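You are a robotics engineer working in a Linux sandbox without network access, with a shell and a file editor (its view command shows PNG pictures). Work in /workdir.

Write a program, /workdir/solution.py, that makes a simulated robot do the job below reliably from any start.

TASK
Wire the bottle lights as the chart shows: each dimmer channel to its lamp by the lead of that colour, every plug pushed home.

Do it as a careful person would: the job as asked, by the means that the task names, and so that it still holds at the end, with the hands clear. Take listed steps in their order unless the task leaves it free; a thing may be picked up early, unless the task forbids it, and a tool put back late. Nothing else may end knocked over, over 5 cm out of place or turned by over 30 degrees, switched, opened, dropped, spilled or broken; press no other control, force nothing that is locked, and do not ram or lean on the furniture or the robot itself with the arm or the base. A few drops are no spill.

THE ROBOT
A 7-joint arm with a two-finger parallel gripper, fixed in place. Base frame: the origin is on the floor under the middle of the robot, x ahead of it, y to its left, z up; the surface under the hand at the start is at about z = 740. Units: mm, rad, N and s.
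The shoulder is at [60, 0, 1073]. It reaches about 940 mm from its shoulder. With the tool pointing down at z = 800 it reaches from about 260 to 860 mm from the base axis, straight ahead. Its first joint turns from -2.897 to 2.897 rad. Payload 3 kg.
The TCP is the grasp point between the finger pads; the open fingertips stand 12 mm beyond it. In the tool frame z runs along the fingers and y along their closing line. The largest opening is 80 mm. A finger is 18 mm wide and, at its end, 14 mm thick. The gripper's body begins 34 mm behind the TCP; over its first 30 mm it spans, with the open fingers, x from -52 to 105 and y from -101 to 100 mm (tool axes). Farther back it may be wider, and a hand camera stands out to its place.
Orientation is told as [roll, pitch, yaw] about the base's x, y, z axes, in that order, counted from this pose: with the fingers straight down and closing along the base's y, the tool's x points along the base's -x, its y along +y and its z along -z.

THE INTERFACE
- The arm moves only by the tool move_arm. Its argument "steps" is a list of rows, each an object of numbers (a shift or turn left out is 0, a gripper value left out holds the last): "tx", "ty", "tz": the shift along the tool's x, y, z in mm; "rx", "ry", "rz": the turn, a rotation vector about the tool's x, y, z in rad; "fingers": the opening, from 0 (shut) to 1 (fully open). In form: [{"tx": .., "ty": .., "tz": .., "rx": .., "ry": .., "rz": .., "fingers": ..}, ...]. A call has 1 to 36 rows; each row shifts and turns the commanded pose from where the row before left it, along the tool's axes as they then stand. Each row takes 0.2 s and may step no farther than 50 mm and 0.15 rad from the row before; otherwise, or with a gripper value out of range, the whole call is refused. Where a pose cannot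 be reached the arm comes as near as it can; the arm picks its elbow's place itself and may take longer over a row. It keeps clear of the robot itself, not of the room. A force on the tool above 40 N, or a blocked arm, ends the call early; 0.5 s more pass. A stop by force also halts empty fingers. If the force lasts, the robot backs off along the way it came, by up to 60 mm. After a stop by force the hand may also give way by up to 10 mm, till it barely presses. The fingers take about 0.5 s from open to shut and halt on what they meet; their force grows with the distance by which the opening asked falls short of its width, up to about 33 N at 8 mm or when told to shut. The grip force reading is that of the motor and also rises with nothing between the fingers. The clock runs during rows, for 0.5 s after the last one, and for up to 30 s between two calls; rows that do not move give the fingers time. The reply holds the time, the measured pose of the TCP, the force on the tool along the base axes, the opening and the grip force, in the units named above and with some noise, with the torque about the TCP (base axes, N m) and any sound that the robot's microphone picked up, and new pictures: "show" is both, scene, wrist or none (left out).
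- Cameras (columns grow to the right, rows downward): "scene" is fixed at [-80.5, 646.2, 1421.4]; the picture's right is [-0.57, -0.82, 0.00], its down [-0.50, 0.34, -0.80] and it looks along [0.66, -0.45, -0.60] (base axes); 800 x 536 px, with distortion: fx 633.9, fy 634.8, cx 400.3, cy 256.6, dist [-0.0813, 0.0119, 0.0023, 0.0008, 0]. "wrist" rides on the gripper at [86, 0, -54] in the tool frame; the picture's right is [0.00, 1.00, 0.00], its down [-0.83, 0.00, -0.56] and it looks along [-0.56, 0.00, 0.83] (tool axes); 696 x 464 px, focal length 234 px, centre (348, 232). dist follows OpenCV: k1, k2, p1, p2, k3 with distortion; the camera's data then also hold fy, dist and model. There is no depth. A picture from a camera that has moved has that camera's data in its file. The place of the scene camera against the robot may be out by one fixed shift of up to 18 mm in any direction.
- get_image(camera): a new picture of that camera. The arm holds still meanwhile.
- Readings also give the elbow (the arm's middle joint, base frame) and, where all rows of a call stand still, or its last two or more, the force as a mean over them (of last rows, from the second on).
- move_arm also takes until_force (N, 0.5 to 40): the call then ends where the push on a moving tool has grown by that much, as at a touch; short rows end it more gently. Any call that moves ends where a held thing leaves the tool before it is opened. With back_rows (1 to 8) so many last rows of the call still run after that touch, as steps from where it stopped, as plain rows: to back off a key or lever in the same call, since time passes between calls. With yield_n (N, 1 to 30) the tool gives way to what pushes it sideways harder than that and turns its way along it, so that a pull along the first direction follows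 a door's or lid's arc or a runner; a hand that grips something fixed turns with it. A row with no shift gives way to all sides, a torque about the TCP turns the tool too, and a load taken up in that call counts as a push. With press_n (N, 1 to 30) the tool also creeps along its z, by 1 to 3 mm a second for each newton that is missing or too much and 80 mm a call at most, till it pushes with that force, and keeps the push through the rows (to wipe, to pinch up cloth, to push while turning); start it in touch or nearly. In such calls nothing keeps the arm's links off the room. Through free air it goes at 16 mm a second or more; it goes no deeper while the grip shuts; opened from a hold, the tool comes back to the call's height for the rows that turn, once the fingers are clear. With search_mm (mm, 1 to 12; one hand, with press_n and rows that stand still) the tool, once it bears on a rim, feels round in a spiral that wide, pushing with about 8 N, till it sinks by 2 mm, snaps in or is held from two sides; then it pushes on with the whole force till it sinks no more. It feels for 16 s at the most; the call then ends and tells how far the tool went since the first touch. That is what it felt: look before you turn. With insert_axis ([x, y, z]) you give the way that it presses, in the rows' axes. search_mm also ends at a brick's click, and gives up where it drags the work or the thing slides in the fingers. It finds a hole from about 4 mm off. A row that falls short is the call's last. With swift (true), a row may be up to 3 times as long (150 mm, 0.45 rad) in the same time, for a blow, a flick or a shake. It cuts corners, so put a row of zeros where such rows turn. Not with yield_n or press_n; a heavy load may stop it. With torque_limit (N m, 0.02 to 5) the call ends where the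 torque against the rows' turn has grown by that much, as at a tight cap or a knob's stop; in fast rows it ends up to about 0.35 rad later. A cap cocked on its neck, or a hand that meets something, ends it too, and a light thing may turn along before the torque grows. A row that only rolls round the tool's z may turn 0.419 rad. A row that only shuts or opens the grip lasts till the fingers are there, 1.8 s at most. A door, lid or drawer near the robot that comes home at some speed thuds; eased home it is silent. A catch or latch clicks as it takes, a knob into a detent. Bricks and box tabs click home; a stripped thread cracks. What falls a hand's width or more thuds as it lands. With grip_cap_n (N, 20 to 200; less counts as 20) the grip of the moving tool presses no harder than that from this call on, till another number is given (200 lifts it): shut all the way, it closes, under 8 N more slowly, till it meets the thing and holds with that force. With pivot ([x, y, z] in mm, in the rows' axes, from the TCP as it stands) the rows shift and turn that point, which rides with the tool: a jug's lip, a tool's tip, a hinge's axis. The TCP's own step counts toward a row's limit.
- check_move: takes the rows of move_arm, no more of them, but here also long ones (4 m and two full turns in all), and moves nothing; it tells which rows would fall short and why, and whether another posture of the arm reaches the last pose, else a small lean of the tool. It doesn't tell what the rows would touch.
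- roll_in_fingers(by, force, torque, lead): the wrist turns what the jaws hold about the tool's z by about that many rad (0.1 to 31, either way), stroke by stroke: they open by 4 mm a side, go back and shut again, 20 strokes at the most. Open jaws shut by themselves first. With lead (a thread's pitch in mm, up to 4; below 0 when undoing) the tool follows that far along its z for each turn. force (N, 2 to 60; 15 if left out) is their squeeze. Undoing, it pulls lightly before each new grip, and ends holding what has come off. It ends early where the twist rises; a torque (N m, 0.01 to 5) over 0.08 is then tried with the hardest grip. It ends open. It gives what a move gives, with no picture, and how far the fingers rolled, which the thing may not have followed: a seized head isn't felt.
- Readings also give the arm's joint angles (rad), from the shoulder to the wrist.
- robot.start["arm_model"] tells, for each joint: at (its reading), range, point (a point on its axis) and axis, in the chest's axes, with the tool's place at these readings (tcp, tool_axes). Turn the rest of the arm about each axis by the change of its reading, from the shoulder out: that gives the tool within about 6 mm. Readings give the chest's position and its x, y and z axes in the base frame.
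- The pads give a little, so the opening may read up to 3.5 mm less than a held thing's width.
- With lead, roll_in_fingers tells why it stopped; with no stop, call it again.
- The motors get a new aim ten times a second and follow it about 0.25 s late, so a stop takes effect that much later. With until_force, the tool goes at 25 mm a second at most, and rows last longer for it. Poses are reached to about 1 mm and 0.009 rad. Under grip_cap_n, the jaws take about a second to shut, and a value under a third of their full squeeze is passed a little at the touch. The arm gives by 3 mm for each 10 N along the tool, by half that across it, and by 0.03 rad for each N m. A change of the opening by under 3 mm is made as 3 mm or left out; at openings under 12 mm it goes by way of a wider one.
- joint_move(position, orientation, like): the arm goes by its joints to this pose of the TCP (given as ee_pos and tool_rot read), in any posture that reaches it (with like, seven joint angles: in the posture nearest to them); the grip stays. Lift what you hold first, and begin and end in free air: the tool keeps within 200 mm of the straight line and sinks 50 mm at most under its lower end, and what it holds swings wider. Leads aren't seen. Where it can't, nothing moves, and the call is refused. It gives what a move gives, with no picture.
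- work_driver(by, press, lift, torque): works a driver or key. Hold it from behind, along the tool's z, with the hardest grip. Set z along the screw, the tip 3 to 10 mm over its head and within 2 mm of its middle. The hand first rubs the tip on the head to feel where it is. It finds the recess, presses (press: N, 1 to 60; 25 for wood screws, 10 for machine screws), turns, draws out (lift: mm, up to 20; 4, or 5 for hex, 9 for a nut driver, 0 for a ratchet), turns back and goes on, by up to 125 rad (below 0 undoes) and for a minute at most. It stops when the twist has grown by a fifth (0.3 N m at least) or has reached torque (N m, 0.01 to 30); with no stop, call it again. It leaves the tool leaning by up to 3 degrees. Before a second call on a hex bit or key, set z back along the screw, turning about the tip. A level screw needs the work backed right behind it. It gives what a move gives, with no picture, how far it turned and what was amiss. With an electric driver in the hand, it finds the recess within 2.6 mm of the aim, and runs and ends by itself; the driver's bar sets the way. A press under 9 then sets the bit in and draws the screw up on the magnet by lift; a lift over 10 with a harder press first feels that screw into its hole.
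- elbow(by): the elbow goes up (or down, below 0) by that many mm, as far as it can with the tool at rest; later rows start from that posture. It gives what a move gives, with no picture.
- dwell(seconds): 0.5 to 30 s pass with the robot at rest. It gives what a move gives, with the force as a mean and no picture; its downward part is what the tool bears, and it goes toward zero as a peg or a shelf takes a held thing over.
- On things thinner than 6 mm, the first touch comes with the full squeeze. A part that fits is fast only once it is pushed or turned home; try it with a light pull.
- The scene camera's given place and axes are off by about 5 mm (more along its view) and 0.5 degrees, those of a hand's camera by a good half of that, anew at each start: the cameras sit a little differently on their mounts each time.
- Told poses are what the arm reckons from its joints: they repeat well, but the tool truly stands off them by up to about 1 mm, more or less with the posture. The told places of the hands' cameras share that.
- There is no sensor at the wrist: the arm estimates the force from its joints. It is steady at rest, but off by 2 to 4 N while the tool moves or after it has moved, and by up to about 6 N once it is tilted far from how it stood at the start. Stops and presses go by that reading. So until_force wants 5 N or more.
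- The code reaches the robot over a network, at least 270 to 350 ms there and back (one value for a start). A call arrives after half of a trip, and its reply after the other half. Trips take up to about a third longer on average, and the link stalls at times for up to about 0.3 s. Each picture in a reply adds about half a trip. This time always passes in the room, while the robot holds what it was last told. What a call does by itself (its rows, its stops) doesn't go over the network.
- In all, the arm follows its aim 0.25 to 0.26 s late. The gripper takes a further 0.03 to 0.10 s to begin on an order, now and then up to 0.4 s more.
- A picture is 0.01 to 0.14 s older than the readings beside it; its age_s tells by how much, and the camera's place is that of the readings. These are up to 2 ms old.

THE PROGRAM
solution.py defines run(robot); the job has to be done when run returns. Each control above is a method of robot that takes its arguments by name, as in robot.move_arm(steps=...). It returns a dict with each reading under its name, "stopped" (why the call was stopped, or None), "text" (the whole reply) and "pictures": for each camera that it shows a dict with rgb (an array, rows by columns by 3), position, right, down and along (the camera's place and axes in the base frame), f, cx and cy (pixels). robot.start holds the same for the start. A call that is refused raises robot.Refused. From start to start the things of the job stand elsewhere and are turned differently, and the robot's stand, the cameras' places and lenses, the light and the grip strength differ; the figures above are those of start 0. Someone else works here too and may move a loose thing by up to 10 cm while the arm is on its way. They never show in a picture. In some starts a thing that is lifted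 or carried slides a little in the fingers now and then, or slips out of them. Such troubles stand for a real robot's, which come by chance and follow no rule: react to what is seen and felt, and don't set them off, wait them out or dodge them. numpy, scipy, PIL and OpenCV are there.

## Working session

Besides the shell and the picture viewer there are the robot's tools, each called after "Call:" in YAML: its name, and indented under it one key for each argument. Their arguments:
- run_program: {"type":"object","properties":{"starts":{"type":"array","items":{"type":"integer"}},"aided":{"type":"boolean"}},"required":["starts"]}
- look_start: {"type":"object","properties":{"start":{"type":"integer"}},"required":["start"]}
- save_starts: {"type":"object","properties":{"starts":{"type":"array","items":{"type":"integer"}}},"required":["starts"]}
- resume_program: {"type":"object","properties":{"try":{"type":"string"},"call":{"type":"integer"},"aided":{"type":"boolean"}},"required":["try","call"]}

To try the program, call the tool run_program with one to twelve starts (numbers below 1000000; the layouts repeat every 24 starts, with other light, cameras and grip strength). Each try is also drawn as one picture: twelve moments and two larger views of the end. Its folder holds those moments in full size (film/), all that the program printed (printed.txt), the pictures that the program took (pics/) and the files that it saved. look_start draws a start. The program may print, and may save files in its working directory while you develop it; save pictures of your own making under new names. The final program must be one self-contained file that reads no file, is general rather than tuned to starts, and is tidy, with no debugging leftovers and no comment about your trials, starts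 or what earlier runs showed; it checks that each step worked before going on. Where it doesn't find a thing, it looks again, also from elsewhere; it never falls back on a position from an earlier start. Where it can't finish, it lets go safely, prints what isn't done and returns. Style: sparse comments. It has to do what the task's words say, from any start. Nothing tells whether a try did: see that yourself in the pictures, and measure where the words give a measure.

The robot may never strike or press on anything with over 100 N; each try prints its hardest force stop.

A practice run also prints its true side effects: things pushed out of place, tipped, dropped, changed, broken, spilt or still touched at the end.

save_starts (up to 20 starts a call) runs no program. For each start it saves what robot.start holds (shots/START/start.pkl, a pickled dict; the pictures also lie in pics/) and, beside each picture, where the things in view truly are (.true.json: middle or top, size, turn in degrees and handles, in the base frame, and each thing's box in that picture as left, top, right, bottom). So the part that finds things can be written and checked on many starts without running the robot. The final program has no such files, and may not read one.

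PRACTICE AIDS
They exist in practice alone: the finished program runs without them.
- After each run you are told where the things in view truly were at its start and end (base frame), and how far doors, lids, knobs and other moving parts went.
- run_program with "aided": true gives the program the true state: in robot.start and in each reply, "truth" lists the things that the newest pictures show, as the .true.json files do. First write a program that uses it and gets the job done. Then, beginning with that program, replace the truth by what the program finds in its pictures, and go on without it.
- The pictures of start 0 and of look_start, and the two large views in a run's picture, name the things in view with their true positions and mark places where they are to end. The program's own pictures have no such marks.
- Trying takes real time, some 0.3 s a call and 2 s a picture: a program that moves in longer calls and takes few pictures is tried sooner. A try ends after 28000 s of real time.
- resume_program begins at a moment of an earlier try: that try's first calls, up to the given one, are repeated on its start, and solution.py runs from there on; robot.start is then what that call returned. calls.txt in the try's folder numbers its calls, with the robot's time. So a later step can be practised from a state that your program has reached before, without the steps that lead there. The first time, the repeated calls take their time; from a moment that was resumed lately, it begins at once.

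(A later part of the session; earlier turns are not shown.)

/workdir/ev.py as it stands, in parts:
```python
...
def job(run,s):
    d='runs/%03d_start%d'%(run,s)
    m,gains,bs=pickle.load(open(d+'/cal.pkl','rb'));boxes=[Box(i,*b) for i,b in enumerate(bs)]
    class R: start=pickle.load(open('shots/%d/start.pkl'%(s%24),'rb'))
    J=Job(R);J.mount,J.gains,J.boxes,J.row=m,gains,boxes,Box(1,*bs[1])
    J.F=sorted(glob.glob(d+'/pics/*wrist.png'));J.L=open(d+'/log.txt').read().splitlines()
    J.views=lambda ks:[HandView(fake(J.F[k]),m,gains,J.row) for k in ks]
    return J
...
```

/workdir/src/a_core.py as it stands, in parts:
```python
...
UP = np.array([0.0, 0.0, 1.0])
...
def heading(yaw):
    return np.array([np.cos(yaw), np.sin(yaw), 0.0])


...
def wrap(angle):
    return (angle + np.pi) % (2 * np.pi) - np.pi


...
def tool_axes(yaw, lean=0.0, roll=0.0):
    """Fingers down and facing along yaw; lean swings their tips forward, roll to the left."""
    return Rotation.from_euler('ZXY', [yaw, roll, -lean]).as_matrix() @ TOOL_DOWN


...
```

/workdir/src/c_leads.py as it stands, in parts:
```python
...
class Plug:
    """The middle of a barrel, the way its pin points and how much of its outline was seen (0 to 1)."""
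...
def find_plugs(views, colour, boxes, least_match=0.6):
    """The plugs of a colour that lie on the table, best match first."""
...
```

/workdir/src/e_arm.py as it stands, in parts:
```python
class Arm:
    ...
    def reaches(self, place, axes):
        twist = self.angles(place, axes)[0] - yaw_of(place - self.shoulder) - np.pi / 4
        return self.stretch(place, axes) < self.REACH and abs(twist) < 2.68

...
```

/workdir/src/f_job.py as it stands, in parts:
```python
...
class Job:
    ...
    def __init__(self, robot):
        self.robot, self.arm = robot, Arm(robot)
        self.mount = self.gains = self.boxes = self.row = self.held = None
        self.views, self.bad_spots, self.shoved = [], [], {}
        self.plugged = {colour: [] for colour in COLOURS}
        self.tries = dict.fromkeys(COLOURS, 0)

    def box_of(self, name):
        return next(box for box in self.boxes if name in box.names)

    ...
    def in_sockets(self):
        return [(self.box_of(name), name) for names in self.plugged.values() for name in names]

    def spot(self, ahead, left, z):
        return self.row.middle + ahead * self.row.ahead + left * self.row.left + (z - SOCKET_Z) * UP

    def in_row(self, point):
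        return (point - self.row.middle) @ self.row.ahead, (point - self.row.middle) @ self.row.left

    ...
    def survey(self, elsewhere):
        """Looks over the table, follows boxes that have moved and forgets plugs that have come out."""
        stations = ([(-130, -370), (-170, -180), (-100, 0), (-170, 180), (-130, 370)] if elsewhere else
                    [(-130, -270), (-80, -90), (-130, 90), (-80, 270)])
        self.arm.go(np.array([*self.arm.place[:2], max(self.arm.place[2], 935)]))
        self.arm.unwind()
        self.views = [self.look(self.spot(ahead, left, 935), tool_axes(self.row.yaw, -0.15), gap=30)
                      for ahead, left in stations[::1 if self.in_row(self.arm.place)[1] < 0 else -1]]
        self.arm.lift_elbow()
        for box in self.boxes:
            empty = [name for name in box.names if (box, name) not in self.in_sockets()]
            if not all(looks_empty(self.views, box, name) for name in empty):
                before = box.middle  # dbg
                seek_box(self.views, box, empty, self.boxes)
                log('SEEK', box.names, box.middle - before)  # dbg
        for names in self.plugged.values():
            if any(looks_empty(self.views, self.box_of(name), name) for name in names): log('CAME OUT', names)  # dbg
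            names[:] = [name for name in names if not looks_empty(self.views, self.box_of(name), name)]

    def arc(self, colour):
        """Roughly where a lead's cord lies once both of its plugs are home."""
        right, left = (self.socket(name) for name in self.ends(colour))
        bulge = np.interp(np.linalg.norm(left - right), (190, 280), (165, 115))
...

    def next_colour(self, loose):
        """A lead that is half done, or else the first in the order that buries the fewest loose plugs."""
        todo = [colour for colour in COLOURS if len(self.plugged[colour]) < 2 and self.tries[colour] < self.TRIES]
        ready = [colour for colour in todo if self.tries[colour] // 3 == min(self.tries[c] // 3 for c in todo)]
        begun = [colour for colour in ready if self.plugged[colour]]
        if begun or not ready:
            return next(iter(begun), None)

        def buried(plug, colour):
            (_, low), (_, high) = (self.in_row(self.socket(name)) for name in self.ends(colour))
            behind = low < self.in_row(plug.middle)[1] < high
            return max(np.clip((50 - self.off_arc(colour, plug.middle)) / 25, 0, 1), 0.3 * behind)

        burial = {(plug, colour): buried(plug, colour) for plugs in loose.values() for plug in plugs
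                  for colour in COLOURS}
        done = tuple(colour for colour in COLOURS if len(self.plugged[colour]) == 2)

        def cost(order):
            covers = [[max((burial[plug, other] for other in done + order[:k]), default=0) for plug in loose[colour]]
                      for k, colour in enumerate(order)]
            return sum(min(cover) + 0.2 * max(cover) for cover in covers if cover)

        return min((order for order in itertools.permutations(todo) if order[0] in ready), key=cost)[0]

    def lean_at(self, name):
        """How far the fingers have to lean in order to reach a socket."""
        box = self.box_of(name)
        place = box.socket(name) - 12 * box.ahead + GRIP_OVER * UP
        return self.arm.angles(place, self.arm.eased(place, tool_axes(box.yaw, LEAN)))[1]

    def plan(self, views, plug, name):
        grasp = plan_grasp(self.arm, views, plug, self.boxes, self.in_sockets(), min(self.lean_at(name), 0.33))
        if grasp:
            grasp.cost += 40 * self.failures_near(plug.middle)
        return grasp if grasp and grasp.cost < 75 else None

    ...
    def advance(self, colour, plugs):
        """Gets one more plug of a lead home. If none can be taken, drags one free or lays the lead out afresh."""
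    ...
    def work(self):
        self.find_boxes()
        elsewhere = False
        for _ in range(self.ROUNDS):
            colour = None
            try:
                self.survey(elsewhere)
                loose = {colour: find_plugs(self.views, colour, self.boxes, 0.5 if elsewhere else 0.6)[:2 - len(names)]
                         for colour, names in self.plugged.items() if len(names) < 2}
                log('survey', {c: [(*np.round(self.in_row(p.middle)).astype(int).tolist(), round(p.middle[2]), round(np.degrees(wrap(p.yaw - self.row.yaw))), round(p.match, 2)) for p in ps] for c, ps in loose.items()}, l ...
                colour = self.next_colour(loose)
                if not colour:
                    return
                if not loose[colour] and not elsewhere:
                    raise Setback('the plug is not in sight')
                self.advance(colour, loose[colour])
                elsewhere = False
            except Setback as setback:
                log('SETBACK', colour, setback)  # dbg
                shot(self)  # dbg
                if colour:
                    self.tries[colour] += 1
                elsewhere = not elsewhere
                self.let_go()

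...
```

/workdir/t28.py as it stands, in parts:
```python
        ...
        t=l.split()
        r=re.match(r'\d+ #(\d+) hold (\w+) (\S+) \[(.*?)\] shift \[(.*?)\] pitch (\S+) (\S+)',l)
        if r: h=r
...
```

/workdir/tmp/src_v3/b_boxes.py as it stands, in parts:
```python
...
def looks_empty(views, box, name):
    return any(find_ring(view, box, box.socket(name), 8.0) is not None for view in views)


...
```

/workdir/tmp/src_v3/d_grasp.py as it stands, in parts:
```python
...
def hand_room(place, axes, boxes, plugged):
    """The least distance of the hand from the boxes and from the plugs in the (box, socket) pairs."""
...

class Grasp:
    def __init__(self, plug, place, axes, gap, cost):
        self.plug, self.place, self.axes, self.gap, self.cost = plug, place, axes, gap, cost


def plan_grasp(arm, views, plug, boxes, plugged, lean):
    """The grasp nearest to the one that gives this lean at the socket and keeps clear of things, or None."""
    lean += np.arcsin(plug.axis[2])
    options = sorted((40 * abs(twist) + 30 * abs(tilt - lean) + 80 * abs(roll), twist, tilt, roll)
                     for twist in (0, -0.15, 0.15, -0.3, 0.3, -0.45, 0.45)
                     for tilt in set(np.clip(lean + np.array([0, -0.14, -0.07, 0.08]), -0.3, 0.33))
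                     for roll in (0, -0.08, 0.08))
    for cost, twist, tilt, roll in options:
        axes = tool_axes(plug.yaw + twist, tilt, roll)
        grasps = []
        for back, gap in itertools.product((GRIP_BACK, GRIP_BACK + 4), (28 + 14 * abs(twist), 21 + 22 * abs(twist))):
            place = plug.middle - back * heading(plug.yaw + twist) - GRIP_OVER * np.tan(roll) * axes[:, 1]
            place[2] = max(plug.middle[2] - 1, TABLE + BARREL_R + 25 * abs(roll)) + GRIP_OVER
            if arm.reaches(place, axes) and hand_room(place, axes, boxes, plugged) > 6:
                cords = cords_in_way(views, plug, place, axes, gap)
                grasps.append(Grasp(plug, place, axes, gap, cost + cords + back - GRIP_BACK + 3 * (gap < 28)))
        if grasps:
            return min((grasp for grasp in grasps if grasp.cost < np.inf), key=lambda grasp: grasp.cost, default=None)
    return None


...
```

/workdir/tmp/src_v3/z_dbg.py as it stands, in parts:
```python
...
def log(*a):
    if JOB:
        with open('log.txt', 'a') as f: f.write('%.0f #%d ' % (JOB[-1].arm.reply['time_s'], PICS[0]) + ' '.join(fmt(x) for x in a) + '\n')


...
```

View /workdir/tmp/m.png

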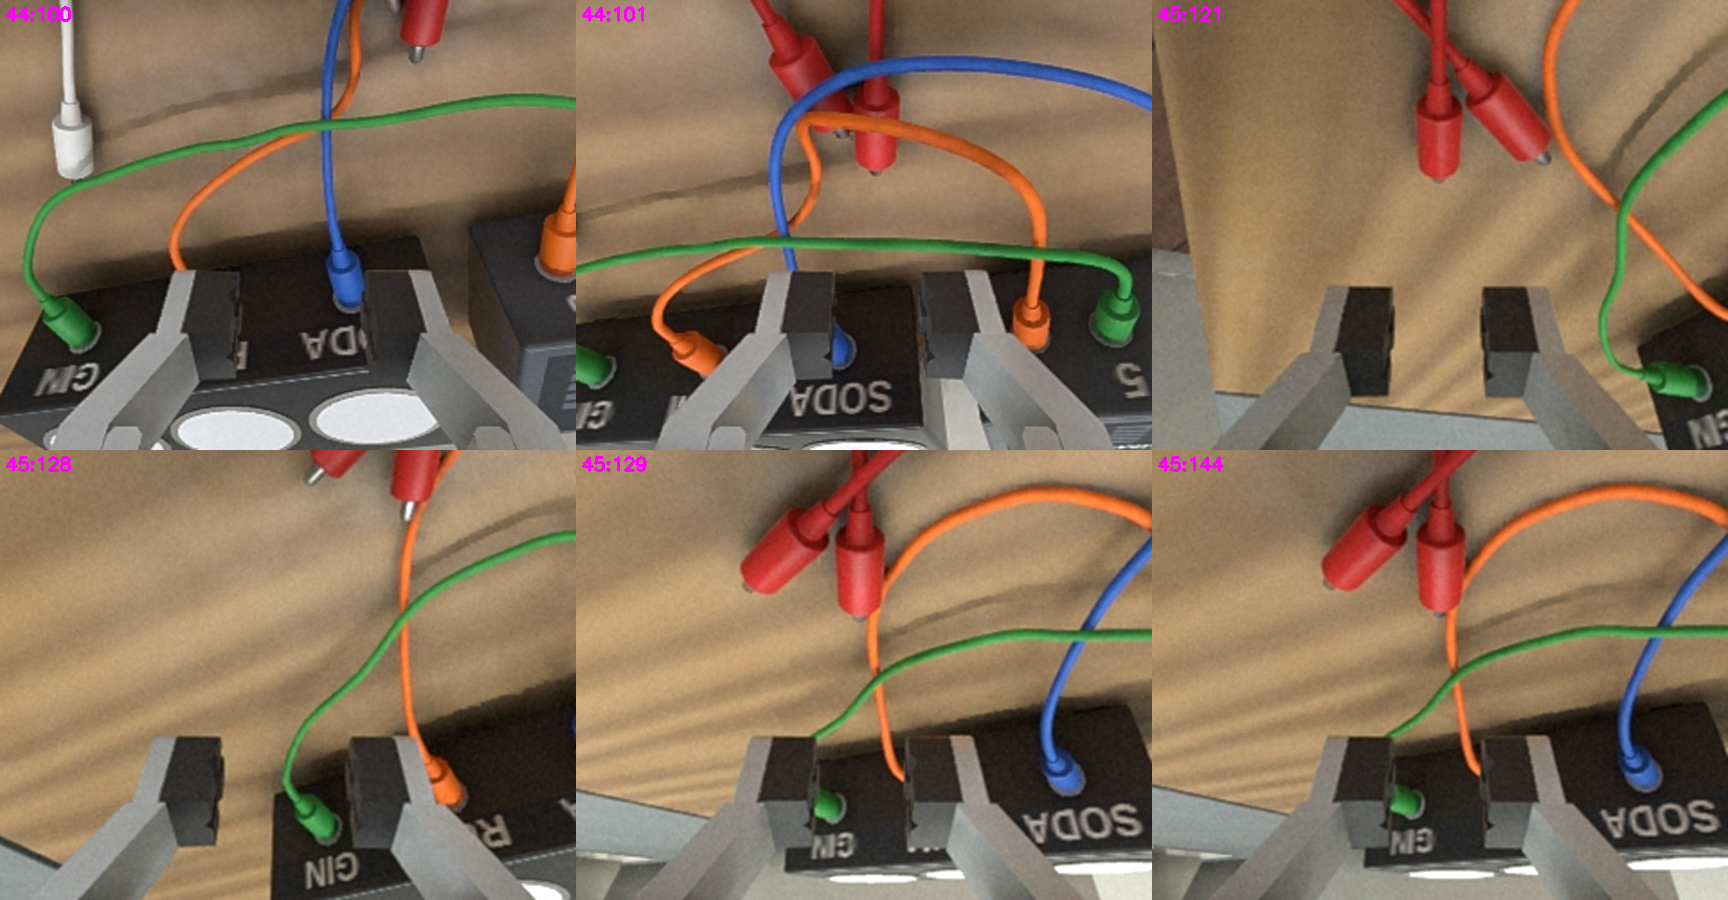

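```bash
cd /workdir && python - <<'EOF'
def sub(f,a,b):
    s=open(f).read(); assert s.count(a)==1,(f,a,s.count(a)); open(f,'w').write(s.replace(a,b))
sub('src/d_grasp.py','''class Grasp:''','''def barrel_in_way(plugs, target, place, axes, gap):
    """Whether a finger would come down on another plug."""
    spines = [plug.middle + along * plug.axis for plug in plugs for along in (-9, 0, 9)
              if np.linalg.norm(plug.middle - target.middle) > 13]
    local = np.abs((np.reshape(spines, (-1, 3)) - place - 9 * axes[:, 2]) @ axes[:, :2])
    return bool((np.linalg.norm(np.maximum(local - [9, gap / 2 + 14], 0), axis=1) < 4).any())


class Grasp:''')
sub('src/d_grasp.py','def plan_grasp(arm, views, plug, boxes, plugged, lean):','def plan_grasp(arm, views, plug, others, boxes, plugged, lean):')
sub('src/d_grasp.py','''            if arm.reaches(place, axes) and hand_room(place, axes, boxes, plugged) > 6:
''','''            if (arm.reaches(place, axes) and hand_room(place, axes, boxes, plugged) > 6
                    and not barrel_in_way(others, plug, place, axes, gap)):
''')
sub('src/f_job.py','''        grasp = plan_grasp(self.arm, views, plug, self.boxes, self.in_sockets(), min(self.lean_at(name), 0.33))
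''','''        others = sum(self.loose.values(), [])
        grasp = plan_grasp(self.arm, views, plug, others, self.boxes, self.in_sockets(), min(self.lean_at(name), 0.33))
''')
sub('src/f_job.py','self.views, self.bad_spots, self.shoved = [], [], {}','self.views, self.loose, self.bad_spots, self.shoved = [], {}, [], {}')
sub('src/f_job.py','''            names[:] = [name for name in names if not looks_empty(self.views, self.box_of(name), name)]
''','''            names[:] = [name for name in names if not looks_empty(self.views, self.box_of(name), name)]
        self.loose = {colour: find_plugs(self.views, colour, self.boxes, 0.5 if elsewhere else 0.6)[:2 - len(names)]
                      for colour, names in self.plugged.items() if len(names) < 2}
        log('survey', {c: [(*np.round(self.in_row(p.middle)).astype(int).tolist(), round(p.middle[2]), round(np.degrees(wrap(p.yaw - self.row.yaw))), round(p.match, 2)) for p in ps] for c, ps in self.loose.items()}, len(self.views))  # dbg
''')
s=open('src/f_job.py').read()
a=s.index("                loose = {colour: find_plugs");b=s.index("                colour = self.next_colour(loose)")
s=s[:a]+s[b:]
s=s.replace('self.next_colour(loose)','self.next_colour()').replace('def next_colour(self, loose)','def next_colour(self)').replace('not loose[colour]','not self.loose[colour]').replace('self.advance(colour, loose[colour])','self.advance(colour, self.loose[colour])').replace('for plugs in loose.values()','for plugs in self.loose.values()')
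s=s.replace('''            covers = [[max((burial[plug, other] for other in done + order[:k]), default=0) for plug in loose[colour]]
                      for k, colour in enumerate(order)]''','''            covers = [[max((burial[plug, other] for other in done + order[:k]), default=0)
                       for plug in self.loose[colour]] for k, colour in enumerate(order)]''')
open('src/f_job.py','w').write(s)
EOF
sh build.sh; grep -n 'loose' src/f_job.py | cut -c1-140; cat > t35.py <<'EOF'
from ev import *
for run,s in [(12,s) for s in range(36,48) if s not in (41,42)]:
    J=job(run,s);n=b=0
    for i,l in enumerate(J.L):
        t=l.split()
        if t[2]=='survey':
            P=[Plug(c,J.spot(float(x[0]),float(x[1]),float(x[2])),heading(J.row.yaw+np.radians(float(x[3])))) for c,ps in re.findall(r'(\w+):\[(\[.*?\])\]',l) for x in [y.split() for y in re.findall(r'\[(.*?)\]',ps)]]
        if t[2]=='grasp':
            a,le=float(t[4][1:]),float(t[5][:-1]);m=J.spot(a,le,747.5);me=min(P,key=lambda p:np.linalg.norm(p.middle-m));gap=float(t[t.index('gap')+1])
            ax=tool_axes(me.yaw,0.25);hit=barrel_in_way(P,me,me.middle-3*me.axis+8.5*UP,ax,gap)
            met='met' in ''.join(J.L[i+1:i+3]);n+=1
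            if hit or met: print(s,t[0],t[3],hit,met)
EOF
python t35.py
```

```text
14:        self.views, self.loose, self.bad_spots, self.shoved = [], {}, [], {}
106:        self.loose = {colour: find_plugs(self.views, colour, self.boxes, 0.5 if elsewhere else 0.6)[:2 - len(names)]
108:        log('survey', {c: [(*np.round(self.in_row(p.middle)).astype(int).tolist(), round(p.middle[2]), round(np.degrees(wrap(p.yaw - sel
141:        """A lead that is half done, or else the first in the order that buries the fewest loose plugs."""
153:        burial = {(plug, colour): buried(plug, colour) for plugs in self.loose.values() for plug in plugs
159:                       for plug in self.loose[colour]] for k, colour in enumerate(order)]
171:        others = sum(self.loose.values(), [])
479:                if not self.loose[colour] and not elsewhere:
481:                self.advance(colour, self.loose[colour])
44 700 red True True
45 866 red True True
45 899 red True True
45 928 red True True
45 961 red True True
```

Call:
run_program:
  starts: [60,61,62,63,64,65,66,67,68,69,70,71]

```text
start 60: the program ran to its end; ended at 982 s after 461 calls; force stops 0; side effects: none; picture: runs/015_start60/film.png
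truly, at the start (base frame, mm): red lead middle [625.0, 40.0, 743.0]; red plug middle [710.0, 112.0, 747.0], turned -66.0 degrees; red plug middle [736.0, 53.0, 747.0], turned -71.0 degrees; yellow lead middle [434.0, 309.0, 743.0]; yellow plug middle [516.0, 385.0, 747.0], turned -64.0 degrees; yellow plug middle [545.0, 326.0, 747.0], turned -64.0 degrees; blue lead middle [549.0, 246.0, 743.0]; blue plug middle [625.0, 328.0, 747.0], turned -60.0 degrees; blue plug middle [658.0, 271.0, 747.0], turned -60.0 degrees; white lead middle [700.0, -14.0, 743.0]; white plug middle [801.0, 32.0, 747.0], turned -84.0 degrees; white plug middle [809.0, -34.0, 747.0], turned -83.0 degrees; green lead middle [392.0, 471.0, 743.0]; green plug middle [486.0, 530.0, 747.0], turned -75.0 degrees; green plug middle [503.0, 466.0, 747.0], turned -75.0 degrees; orange lead middle [611.0, 138.0, 743.0]
truly, at the end (base frame, mm): red lead middle [546.0, 379.0, 769.0]; red plug middle [667.0, 347.0, 776.0], turned -61.0 degrees; red plug middle [582.0, 494.0, 776.0], turned 121.0 degrees; yellow lead middle [551.0, 399.0, 766.0]; yellow plug middle [545.0, 558.0, 776.0], turned -59.0 degrees; yellow plug middle [685.0, 316.0, 776.0], turned -60.0 degrees; blue lead middle [679.0, 143.0, 756.0]; blue plug middle [703.0, 284.0, 776.0], turned -59.0 degrees; blue plug middle [805.0, 108.0, 776.0], turned -61.0 degrees; white lead middle [589.0, 295.0, 758.0]; white plug middle [619.0, 430.0, 776.0], turned -59.0 degrees; white plug middle [721.0, 253.0, 776.0], turned -61.0 degrees; green lead middle [745.0, 64.0, 770.0]; green plug middle [739.0, 221.0, 777.0], turned -58.0 degrees; green plug middle [879.0, -20.0, 776.0], turned -61.0 degrees; orange lead middle [714.0, 92.0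, 766.0]
All twelve plugs are home.
{'red': 0, 'yellow': 1, 'blue': 0, 'white': 0, 'green': 0, 'orange': 0}

start 61: the program ran to its end; ended at 939 s after 448 calls; force stops 0; side effects: none; picture: runs/015_start61/film.png
truly, at the start (base frame, mm): red lead middle [581.0, -11.0, 743.0]; red plug middle [629.0, 90.0, 747.0], turned -43.0 degrees; red plug middle [677.0, 45.0, 747.0], turned -43.0 degrees; yellow lead middle [365.0, 349.0, 743.0]; yellow plug middle [460.0, 406.0, 747.0], turned -77.0 degrees; yellow plug middle [477.0, 345.0, 747.0], turned -75.0 degrees; blue lead middle [464.0, 262.0, 743.0]; blue plug middle [551.0, 331.0, 747.0], turned -69.0 degrees; blue plug middle [575.0, 270.0, 747.0], turned -69.0 degrees; white lead middle [694.0, -109.0, 743.0]; white plug middle [751.0, -13.0, 747.0], turned -48.0 degrees; white plug middle [795.0, -62.0, 747.0], turned -48.0 degrees; green lead middle [332.0, 436.0, 743.0]; green plug middle [390.0, 537.0, 747.0], turned -44.0 degrees; green plug middle [430.0, 481.0, 747.0], turned -45.0 degrees; orange lead middle [537.0, 115.0, 743.0]
truly, at the end (base frame, mm): red lead middle [491.0, 382.0, 769.0]; red plug middle [617.0, 347.0, 776.0], turned -61.0 degrees; red plug middle [532.0, 494.0, 776.0], turned 120.0 degrees; yellow lead middle [502.0, 401.0, 758.0]; yellow plug middle [495.0, 558.0, 776.0], turned -59.0 degrees; yellow plug middle [635.0, 316.0, 776.0], turned -62.0 degrees; blue lead middle [628.0, 144.0, 757.0]; blue plug middle [653.0, 284.0, 776.0], turned -58.0 degrees; white lead middle [542.0, 304.0, 767.0]; white plug middle [671.0, 253.0, 776.0], turned -61.0 degrees; white plug middle [569.0, 430.0, 776.0], turned 120.0 degrees; green lead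 middle [700.0, 71.0, 769.0]; green plug middle [689.0, 222.0, 776.0], turned 120.0 degrees; orange lead middle [665.0, 93.0, 766.0]; orange plug middle [707.0, 191.0, 776.0], turned 119.0 degrees; peach bottle plinth middle [588.0, 526.0, 776.0], turned -60.0 degrees
All twelve plugs are home.
{'red': 0, 'yellow': 0, 'blue': 0, 'white': 0, 'green': 0, 'orange': 0}

start 62: the program ran to its end; ended at 1124 s after 512 calls; force stops 0; side effects: none; picture: runs/015_start62/film.png
truly, at the start (base frame, mm): red lead middle [565.0, -84.0, 743.0]; red plug middle [603.0, 20.0, 748.0], turned -37.0 degrees; red plug middle [658.0, -19.0, 747.0], turned -38.0 degrees; yellow lead middle [386.0, 289.0, 743.0]; yellow plug middle [461.0, 371.0, 747.0], turned -59.0 degrees; yellow plug middle [494.0, 315.0, 747.0], turned -59.0 degrees; blue lead middle [457.0, 173.0, 743.0]; blue plug middle [551.0, 232.0, 747.0], turned -75.0 degrees; blue plug middle [568.0, 168.0, 747.0], turned -75.0 degrees; white lead middle [682.0, -216.0, 743.0]; white plug middle [708.0, -108.0, 747.0], turned -30.0 degrees; white plug middle [765.0, -141.0, 747.0], turned -30.0 degrees; green lead middle [360.0, 425.0, 743.0]; green plug middle [422.0, 517.0, 747.0], turned -51.0 degrees; green plug middle [464.0, 466.0, 747.0], turned -51.0 degrees; orange lead middle [617.0, 0.0, 743.0]
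truly, at the end (base frame, mm): red lead middle [493.0, 346.0, 763.0]; red plug middle [617.0, 297.0, 776.0], turned -61.0 degrees; yellow lead middle [503.0, 350.0, 757.0]; yellow plug middle [635.0, 266.0, 776.0], turned -62.0 degrees; blue lead middle [623.0, 98.0, 764.0]; blue plug middle [653.0, 234.0, 776.0], turned -58.0 degrees; blue plug middle [755.0, 58.0, 776.0], turned -61.0 degrees; white lead middle [547.0, 254.0, 767.0]; white plug middle [671.0, 203.0, 776.0], turned -61.0 degrees; white plug middle [569.0, 380.0, 776.0], turned 121.0 degrees; green lead middle [697.0, 16.0, 768.0]; green plug middle [829.0, -70.0, 776.0], turned -61.0 degrees; green plug middle [689.0, 172.0, 776.0], turned 121.0 degrees; orange lead middle [664.0, 33.0, 763.0]; orange plug middle [707.0, 141.0, 776.0], turned -60.0 degrees; orange plug middle [792.0, -6.0, 776.0], turned 119.0 degrees
All twelve plugs are home.
{'red': 3, 'yellow': 0, 'blue': 0, 'white': 0, 'green': 0, 'orange': 0}

start 63: the program ran to its end; ended at 1299 s after 618 calls; force stops 0; side effects: none; picture: runs/015_start63/film.png
truly, at the start (base frame, mm): red lead middle [501.0, 380.0, 744.0]; red plug middle [577.0, 471.0, 747.0], turned -53.0 degrees; red plug middle [597.0, 414.0, 747.0], turned -47.0 degrees; yellow lead middle [166.0, 462.0, 744.0]; yellow plug middle [184.0, 568.0, 747.0], turned -30.0 degrees; yellow plug middle [246.0, 544.0, 747.0], turned -30.0 degrees; blue lead middle [298.0, 467.0, 743.0]; blue plug middle [308.0, 578.0, 747.0], turned -23.0 degrees; blue plug middle [368.0, 552.0, 747.0], turned -23.0 degrees; white lead middle [730.0, 330.0, 743.0]; white plug middle [683.0, 431.0, 747.0], turned 8.0 degrees; white plug middle [749.0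, 440.0, 747.0], turned 8.0 degrees; green lead middle [87.0, 399.0, 741.0]; green plug middle [57.0, 507.0, 747.0], turned -2.0 degrees; green plug middle [127.0, 502.0, 748.0], turned 0.0 degrees; orange lead middle [434.0, 377.0, 744.0]
truly, at the end (base frame, mm): red lead middle [225.0, 538.0, 757.0]; red plug middle [169.0, 654.0, 776.0], turned -14.0 degrees; red plug middle [333.0, 611.0, 776.0], turned -16.0 degrees; yellow lead middle [214.0, 568.0, 757.0]; yellow plug middle [98.0, 674.0, 776.0], turned -14.0 degrees; yellow plug middle [367.0, 601.0, 776.0], turned -17.0 degrees; blue lead middle [480.0, 477.0, 755.0]; blue plug middle [403.0, 592.0, 776.0], turned -13.0 degrees; blue plug middle [603.0, 539.0, 776.0], turned -14.0 degrees; white lead middle [310.0, 525.0, 766.0]; white plug middle [437.0, 583.0, 776.0], turned -16.0 degrees; white plug middle [240.0, 635.0, 776.0], turned 165.0 degrees; green lead middle [594.0, 484.0, 764.0]; green plug middle [747.0, 506.0, 776.0], turned -16.0 degrees; green plug middle [473.0, 573.0, 776.0], turned 167.0 degrees; orange lead middle [559.0, 460.0, 768.0]
All twelve plugs are home.
{'red': 0, 'yellow': 0, 'blue': 0, 'white': 5, 'green': 0, 'orange': 0}

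start 64: the program ran to its end; ended at 970 s after 445 calls; force stops 0; side effects: none; picture: runs/015_start64/film.png
truly, at the start (base frame, mm): red lead middle [645.0, 32.0, 743.0]; red plug middle [710.0, 123.0, 747.0], turned -53.0 degrees; red plug middle [750.0, 71.0, 747.0], turned -53.0 degrees; yellow lead middle [490.0, 349.0, 743.0]; yellow plug middle [500.0, 460.0, 747.0], turned -22.0 degrees; yellow plug middle [561.0, 435.0, 747.0], turned -22.0 degrees; blue lead middle [528.0, 265.0, 743.0]; blue plug middle [576.0, 366.0, 747.0], turned -43.0 degrees; blue plug middle [624.0, 321.0, 747.0], turned -43.0 degrees; white lead middle [736.0, -69.0, 743.0]; white plug middle [819.0, 6.0, 747.0], turned -65.0 degrees; white plug middle [846.0, -54.0, 747.0], turned -65.0 degrees; green lead middle [327.0, 457.0, 741.0]; green plug middle [419.0, 520.0, 747.0], turned -73.0 degrees; green plug middle [438.0, 457.0, 747.0], turned -73.0 degrees; orange lead middle [596.0, 160.0, 743.0]
truly, at the end (base frame, mm): red lead middle [539.0, 433.0, 766.0]; red plug middle [666.0, 397.0, 776.0], turned -61.0 degrees; red plug middle [582.0, 544.0, 776.0], turned 120.0 degrees; yellow lead middle [551.0, 449.0, 770.0]; yellow plug middle [545.0, 607.0, 776.0], turned -59.0 degrees; yellow plug middle [685.0, 366.0, 776.0], turned -62.0 degrees; blue lead middle [679.0, 193.0, 756.0]; blue plug middle [703.0, 334.0, 776.0], turned -59.0 degrees; blue plug middle [805.0, 158.0, 776.0], turned -61.0 degrees; white lead middle [589.0, 343.0, 762.0]; white plug middle [618.0, 479.0, 776.0], turned -60.0 degrees; white plug middle [721.0, 303.0, 776.0], turned -60.0 degrees; green lead middle [745.0, 115.0, 769.0]; green plug middle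 [739.0, 271.0, 776.0], turned -59.0 degrees; green plug middle [879.0, 30.0, 776.0], turned -61.0 degrees; orange lead middle [714.0, 142.0, 765.0]
All twelve plugs are home.
{'red': 0, 'yellow': 0, 'blue': 0, 'white': 0, 'green': 0, 'orange': 0}

start 65: the program ran to its end; ended at 986 s after 469 calls; force stops 0; side effects: none; picture: runs/015_start65/film.png
truly, at the start (base frame, mm): red lead middle [516.0, 320.0, 743.0]; red plug middle [498.0, 430.0, 747.0], turned -8.0 degrees; red plug middle [563.0, 421.0, 747.0], turned -8.0 degrees; yellow lead middle [170.0, 369.0, 743.0]; yellow plug middle [142.0, 477.0, 747.0], turned -2.0 degrees; yellow plug middle [207.0, 474.0, 747.0], turned -2.0 degrees; blue lead middle [286.0, 424.0, 743.0]; blue plug middle [259.0, 532.0, 747.0], turned -3.0 degrees; blue plug middle [325.0, 528.0, 747.0], turned -3.0 degrees; white lead middle [660.0, 211.0, 741.0]; white plug middle [595.0, 301.0, 747.0], turned 18.0 degrees; white plug middle [657.0, 322.0, 747.0], turned 18.0 degrees; green lead middle [123.0, 477.0, 743.0]; green plug middle [118.0, 561.0, 747.0], turned 15.0 degrees; green plug middle [182.0, 577.0, 747.0], turned 15.0 degrees; orange lead middle [375.0, 372.0, 743.0]
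truly, at the end (base frame, mm): red lead middle [193.0, 503.0, 756.0]; red plug middle [133.0, 619.0, 776.0], turned -15.0 degrees; red plug middle [297.0, 575.0, 776.0], turned -15.0 degrees; yellow lead middle [179.0, 533.0, 757.0]; yellow plug middle [62.0, 638.0, 776.0], turned -13.0 degrees; yellow plug middle [332.0, 566.0, 776.0], turned -16.0 degrees; blue lead middle [443.0, 439.0, 762.0]; blue plug middle [368.0, 556.0, 775.0], turned -13.0 degrees; blue plug middle [564.0, 504.0, 776.0], turned -16.0 degrees; white lead middle [281.0, 483.0, 758.0]; white plug middle [205.0, 600.0, 776.0], turned -15.0 degrees; white plug middle [402.0, 547.0, 776.0], turned -15.0 degrees; green lead middle [550.0, 439.0, 771.0]; green plug middle [707.0, 466.0, 776.0], turned -15.0 degrees; green plug middle [437.0, 538.0, 776.0], turned -13.0 degrees; orange lead middle [513.0, 429.0, 764.0]
All twelve plugs are home.
{'red': 1, 'yellow': 0, 'blue': 0, 'white': 0, 'green': 0, 'orange': 0}

start 66: the program ran to its end; ended at 1536 s after 715 calls; force stops 0; side effects: none; picture: runs/015_start66/film.png
truly, at the start (base frame, mm): red lead middle [475.0, 341.0, 743.0]; red plug middle [485.0, 446.0, 748.0], turned -24.0 degrees; red plug middle [544.0, 433.0, 747.0], turned -23.0 degrees; yellow lead middle [201.0, 473.0, 744.0]; yellow plug middle [144.0, 572.0, 747.0], turned 15.0 degrees; yellow plug middle [205.0, 580.0, 747.0], turned 13.0 degrees; blue lead middle [279.0, 493.0, 745.0]; blue plug middle [279.0, 603.0, 747.0], turned -17.0 degrees; blue plug middle [342.0, 586.0, 747.0], turned -18.0 degrees; white lead middle [674.0, 395.0, 743.0]; white plug middle [637.0, 500.0, 747.0], turned 2.0 degrees; white plug middle [703.0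, 502.0, 747.0], turned 2.0 degrees; green lead middle [26.0, 451.0, 742.0]; green plug middle [19.0, 562.0, 747.0], turned -13.0 degrees; green plug middle [82.0, 547.0, 747.0], turned -13.0 degrees; orange lead middle [420.0, 413.0, 743.0]
truly, at the end (base frame, mm): red lead middle [191.0, 573.0, 757.0]; red plug middle [134.0, 690.0, 776.0], turned -15.0 degrees; red plug middle [297.0, 646.0, 776.0], turned -16.0 degrees; yellow lead middle [179.0, 617.0, 762.0]; yellow plug middle [331.0, 636.0, 776.0], turned -18.0 degrees; yellow plug middle [63.0, 709.0, 776.0], turned 167.0 degrees; blue lead middle [454.0, 514.0, 757.0]; blue plug middle [368.0, 627.0, 776.0], turned -14.0 degrees; blue plug middle [578.0, 577.0, 776.0], turned -8.0 degrees; white lead middle [276.0, 562.0, 767.0]; white plug middle [402.0, 618.0, 776.0], turned -16.0 degrees; white plug middle [205.0, 671.0, 776.0], turned 165.0 degrees; green lead middle [346.0, 503.0, 754.0]; green plug middle [437.0, 609.0, 776.0], turned -15.0 degrees; green plug middle [419.0, 438.0, 748.0], turned -75.0 degrees; orange lead middle [544.0, 491.0, 755.0]
Not done: the green lead is not plugged into GIN
{'red': 0, 'yellow': 0, 'blue': 0, 'white': 0, 'green': 9, 'orange': 0}

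start 67: the program ran to its end; ended at 985 s after 452 calls; force stops 0; side effects: none; picture: runs/015_start67/film.png
truly, at the start (base frame, mm): red lead middle [463.0, 303.0, 743.0]; red plug middle [505.0, 407.0, 747.0], turned -39.0 degrees; red plug middle [556.0, 365.0, 747.0], turned -39.0 degrees; yellow lead middle [126.0, 410.0, 744.0]; yellow plug middle [182.0, 507.0, 747.0], turned -45.0 degrees; yellow plug middle [225.0, 461.0, 747.0], turned -47.0 degrees; blue lead middle [288.0, 433.0, 744.0]; blue plug middle [249.0, 542.0, 747.0], turned -10.0 degrees; blue plug middle [314.0, 531.0, 747.0], turned -9.0 degrees; white lead middle [639.0, 321.0, 743.0]; white plug middle [664.0, 430.0, 747.0], turned -30.0 degrees; white plug middle [721.0, 396.0, 747.0], turned -30.0 degrees; green lead middle [65.0, 450.0, 744.0]; green plug middle [39.0, 557.0, 747.0], turned 1.0 degrees; green plug middle [89.0, 556.0, 747.0], turned 2.0 degrees; orange lead middle [307.0, 392.0, 743.0]
truly, at the end (base frame, mm): red lead middle [192.0, 502.0, 756.0]; red plug middle [297.0, 575.0, 776.0], turned -16.0 degrees; yellow lead middle [179.0, 533.0, 757.0]; yellow plug middle [332.0, 566.0, 776.0], turned -16.0 degrees; blue lead middle [428.0, 455.0, 764.0]; blue plug middle [563.0, 504.0, 776.0], turned -17.0 degrees; blue plug middle [368.0, 557.0, 776.0], turned 166.0 degrees; white lead middle [282.0, 482.0, 760.0]; white plug middle [205.0, 600.0, 775.0], turned -15.0 degrees; white plug middle [402.0, 547.0, 776.0], turned -15.0 degrees; green lead middle [553.0, 438.0, 769.0]; green plug middle [706.0, 465.0, 776.0], turned -17.0 degrees; green plug middle [438.0, 538.0, 776.0], turned 168.0 degrees; orange lead middle [520.0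, 422.0, 766.0]; orange plug middle [635.0, 485.0, 776.0], turned -16.0 degrees; orange plug middle [472.0, 529.0, 775.0], turned 165.0 degrees
All twelve plugs are home.
{'red': 0, 'yellow': 0, 'blue': 0, 'white': 0, 'green': 0, 'orange': 0}

start 68: the program ran to its end; ended at 954 s after 448 calls; force stops 0; side effects: none; picture: runs/015_start68/film.png
truly, at the start (base frame, mm): red lead middle [411.0, 333.0, 743.0]; red plug middle [447.0, 438.0, 747.0], turned -36.0 degrees; red plug middle [500.0, 399.0, 747.0], turned -36.0 degrees; yellow lead middle [118.0, 414.0, 743.0]; yellow plug middle [119.0, 526.0, 747.0], turned -18.0 degrees; yellow plug middle [182.0, 506.0, 747.0], turned -18.0 degrees; blue lead middle [213.0, 456.0, 743.0]; blue plug middle [218.0, 569.0, 747.0], turned -24.0 degrees; blue plug middle [279.0, 542.0, 747.0], turned -24.0 degrees; white lead middle [559.0, 326.0, 743.0]; white plug middle [607.0, 427.0, 747.0], turned -43.0 degrees; white plug middle [655.0, 382.0, 747.0], turned -43.0 degrees; green lead middle [44.0, 486.0, 743.0]; green plug middle [18.0, 595.0, 747.0], turned -4.0 degrees; green plug middle [84.0, 590.0, 747.0], turned -4.0 degrees; orange lead middle [316.0, 414.0, 743.0]
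truly, at the end (base frame, mm): red lead middle [159.0, 538.0, 755.0]; red plug middle [98.0, 654.0, 776.0], turned -15.0 degrees; red plug middle [262.0, 611.0, 776.0], turned -15.0 degrees; yellow lead middle [143.0, 569.0, 757.0]; yellow plug middle [27.0, 674.0, 776.0], turned -14.0 degrees; yellow plug middle [297.0, 601.0, 776.0], turned -16.0 degrees; blue lead middle [408.0, 474.0, 762.0]; blue plug middle [332.0, 592.0, 775.0], turned -13.0 degrees; blue plug middle [528.0, 539.0, 776.0], turned -17.0 degrees; white lead middle [245.0, 519.0, 759.0]; white plug middle [169.0, 636.0, 776.0], turned -15.0 degrees; white plug middle [366.0, 583.0, 776.0], turned -15.0 degrees; green lead middle [518.0, 473.0, 770.0]; green plug middle [672.0, 501.0, 776.0], turned -15.0 degrees; green plug middle [402.0, 573.0, 776.0], turned 167.0 degrees; orange lead middle [478.0, 461.0, 765.0]
All twelve plugs are home.
{'red': 0, 'yellow': 0, 'blue': 0, 'white': 0, 'green': 0, 'orange': 0}

start 69: the program ran to its end; ended at 1312 s after 585 calls; force stops 0; side effects: none; picture: runs/015_start69/film.png
truly, at the start (base frame, mm): red lead middle [530.0, 338.0, 745.0]; red plug middle [465.0, 423.0, 747.0], turned 19.0 degrees; red plug middle [522.0, 452.0, 747.0], turned 16.0 degrees; yellow lead middle [105.0, 417.0, 745.0]; yellow plug middle [83.0, 512.0, 748.0], turned -153.0 degrees; yellow plug middle [135.0, 518.0, 747.0], turned 153.0 degrees; blue lead middle [255.0, 461.0, 743.0]; blue plug middle [235.0, 571.0, 747.0], turned -5.0 degrees; blue plug middle [299.0, 562.0, 747.0], turned -8.0 degrees; white lead middle [547.0, 301.0, 745.0]; white plug middle [578.0, 408.0, 748.0], turned -31.0 degrees; white plug middle [630.0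, 375.0, 747.0], turned -36.0 degrees; green lead middle [22.0, 475.0, 743.0]; green plug middle [4.0, 585.0, 747.0], turned -8.0 degrees; green plug middle [70.0, 576.0, 747.0], turned -8.0 degrees; orange lead middle [394.0, 393.0, 743.0]
truly, at the end (base frame, mm): red lead middle [289.0, 408.0, 769.0]; red plug middle [181.0, 452.0, 748.0], turned -49.0 degrees; red plug middle [396.0, 461.0, 777.0], turned -125.0 degrees; yellow lead middle [293.0, 479.0, 761.0]; yellow plug middle [129.0, 561.0, 776.0], turned -147.0 degrees; yellow plug middle [416.0, 490.0, 776.0], turned -128.0 degrees; blue lead middle [506.0, 438.0, 770.0]; blue plug middle [530.0, 539.0, 776.0], turned -15.0 degrees; blue plug middle [437.0, 520.0, 775.0], turned -127.0 degrees; white lead middle [412.0, 446.0, 757.0]; white plug middle [269.0, 497.0, 748.0], turned 56.0 degrees; white plug middle [458.0, 549.0, 776.0], turned 52.0 degrees; green lead middle [567.0, 450.0, 762.0]; green plug middle [480.0, 573.0, 777.0], turned 43.0 degrees; green plug middle [672.0, 500.0, 776.0], turned -15.0 degrees; orange lead middle [524.0, 457.0, 757.0]
Not done: the red lead is not plugged into SCHNAPPS
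{'red': 9, 'yellow': 0, 'blue': 0, 'white': 0, 'green': 0, 'orange': 0}

start 70: the program ran to its end; ended at 1032 s after 484 calls; force stops 0; side effects: none; picture: runs/015_start70/film.png
truly, at the start (base frame, mm): red lead middle [565.0, 9.0, 744.0]; red plug middle [654.0, 76.0, 747.0], turned -70.0 degrees; red plug middle [676.0, 15.0, 747.0], turned -71.0 degrees; yellow lead middle [393.0, 334.0, 743.0]; yellow plug middle [477.0, 408.0, 747.0], turned -66.0 degrees; yellow plug middle [504.0, 347.0, 747.0], turned -66.0 degrees; blue lead middle [499.0, 246.0, 743.0]; blue plug middle [575.0, 328.0, 747.0], turned -60.0 degrees; blue plug middle [608.0, 271.0, 747.0], turned -60.0 degrees; white lead middle [632.0, -2.0, 743.0]; white plug middle [720.0, 67.0, 747.0], turned -69.0 degrees; white plug middle [744.0, 6.0, 747.0], turned -69.0 degrees; green lead middle [366.0, 473.0, 743.0]; green plug middle [427.0, 567.0, 747.0], turned -50.0 degrees; green plug middle [469.0, 517.0, 747.0], turned -50.0 degrees; orange lead middle [491.0, 156.0, 743.0]
truly, at the end (base frame, mm): red lead middle [491.0, 383.0, 770.0]; red plug middle [617.0, 347.0, 776.0], turned -61.0 degrees; red plug middle [532.0, 494.0, 776.0], turned 121.0 degrees; yellow lead middle [501.0, 400.0, 758.0]; yellow plug middle [495.0, 557.0, 776.0], turned -58.0 degrees; yellow plug middle [634.0, 316.0, 776.0], turned -63.0 degrees; blue lead middle [620.0, 163.0, 772.0]; blue plug middle [653.0, 284.0, 776.0], turned -59.0 degrees; blue plug middle [755.0, 108.0, 776.0], turned -61.0 degrees; white lead middle [546.0, 298.0, 769.0]; white plug middle [671.0, 253.0, 775.0], turned -60.0 degrees; white plug middle [569.0, 429.0, 776.0], turned 121.0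 degrees; green lead middle [701.0, 70.0, 767.0]; green plug middle [829.0, -20.0, 776.0], turned -61.0 degrees; green plug middle [689.0, 222.0, 777.0], turned 121.0 degrees; orange lead middle [665.0, 69.0, 756.0]
All twelve plugs are home.
{'red': 0, 'yellow': 0, 'blue': 1, 'white': 0, 'green': 0, 'orange': 0}

start 71: the program ran to its end; ended at 918 s after 437 calls; force stops 0; side effects: none; picture: runs/015_start71/film.png
truly, at the start (base frame, mm): red lead middle [576.0, 72.0, 743.0]; red plug middle [666.0, 138.0, 747.0], turned -71.0 degrees; red plug middle [688.0, 75.0, 747.0], turned -71.0 degrees; yellow lead middle [393.0, 392.0, 743.0]; yellow plug middle [479.0, 462.0, 747.0], turned -68.0 degrees; yellow plug middle [504.0, 400.0, 747.0], turned -68.0 degrees; blue lead middle [452.0, 277.0, 743.0]; blue plug middle [540.0, 347.0, 747.0], turned -69.0 degrees; blue plug middle [563.0, 285.0, 747.0], turned -69.0 degrees; white lead middle [671.0, -10.0, 743.0]; white plug middle [764.0, 52.0, 747.0], turned -74.0 degrees; white plug middle [782.0, -12.0, 747.0], turned -74.0 degrees; green lead middle [353.0, 498.0, 743.0]; green plug middle [429.0, 580.0, 747.0], turned -60.0 degrees; green plug middle [461.0, 523.0, 747.0], turned -60.0 degrees; orange lead middle [556.0, 197.0, 743.0]
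truly, at the end (base frame, mm): red lead middle [492.0, 433.0, 770.0]; red plug middle [617.0, 397.0, 776.0], turned -61.0 degrees; red plug middle [531.0, 543.0, 776.0], turned 120.0 degrees; yellow lead middle [502.0, 449.0, 758.0]; yellow plug middle [495.0, 607.0, 776.0], turned -58.0 degrees; yellow plug middle [635.0, 366.0, 776.0], turned -61.0 degrees; blue lead middle [628.0, 193.0, 755.0]; blue plug middle [653.0, 333.0, 775.0], turned -58.0 degrees; blue plug middle [755.0, 158.0, 776.0], turned -61.0 degrees; white lead middle [540.0, 345.0, 759.0]; white plug middle [569.0, 480.0, 776.0], turned -60.0 degrees; white plug middle [671.0, 303.0, 776.0], turned -60.0 degrees; green lead middle [700.0, 121.0, 770.0]; green plug middle [829.0, 30.0, 776.0], turned -60.0 degrees; green plug middle [689.0, 272.0, 776.0], turned 120.0 degrees; orange lead middle [664.0, 142.0, 766.0]
All twelve plugs are home.
{'red': 0, 'yellow': 0, 'blue': 0, 'white': 0, 'green': 0, 'orange': 0}
```

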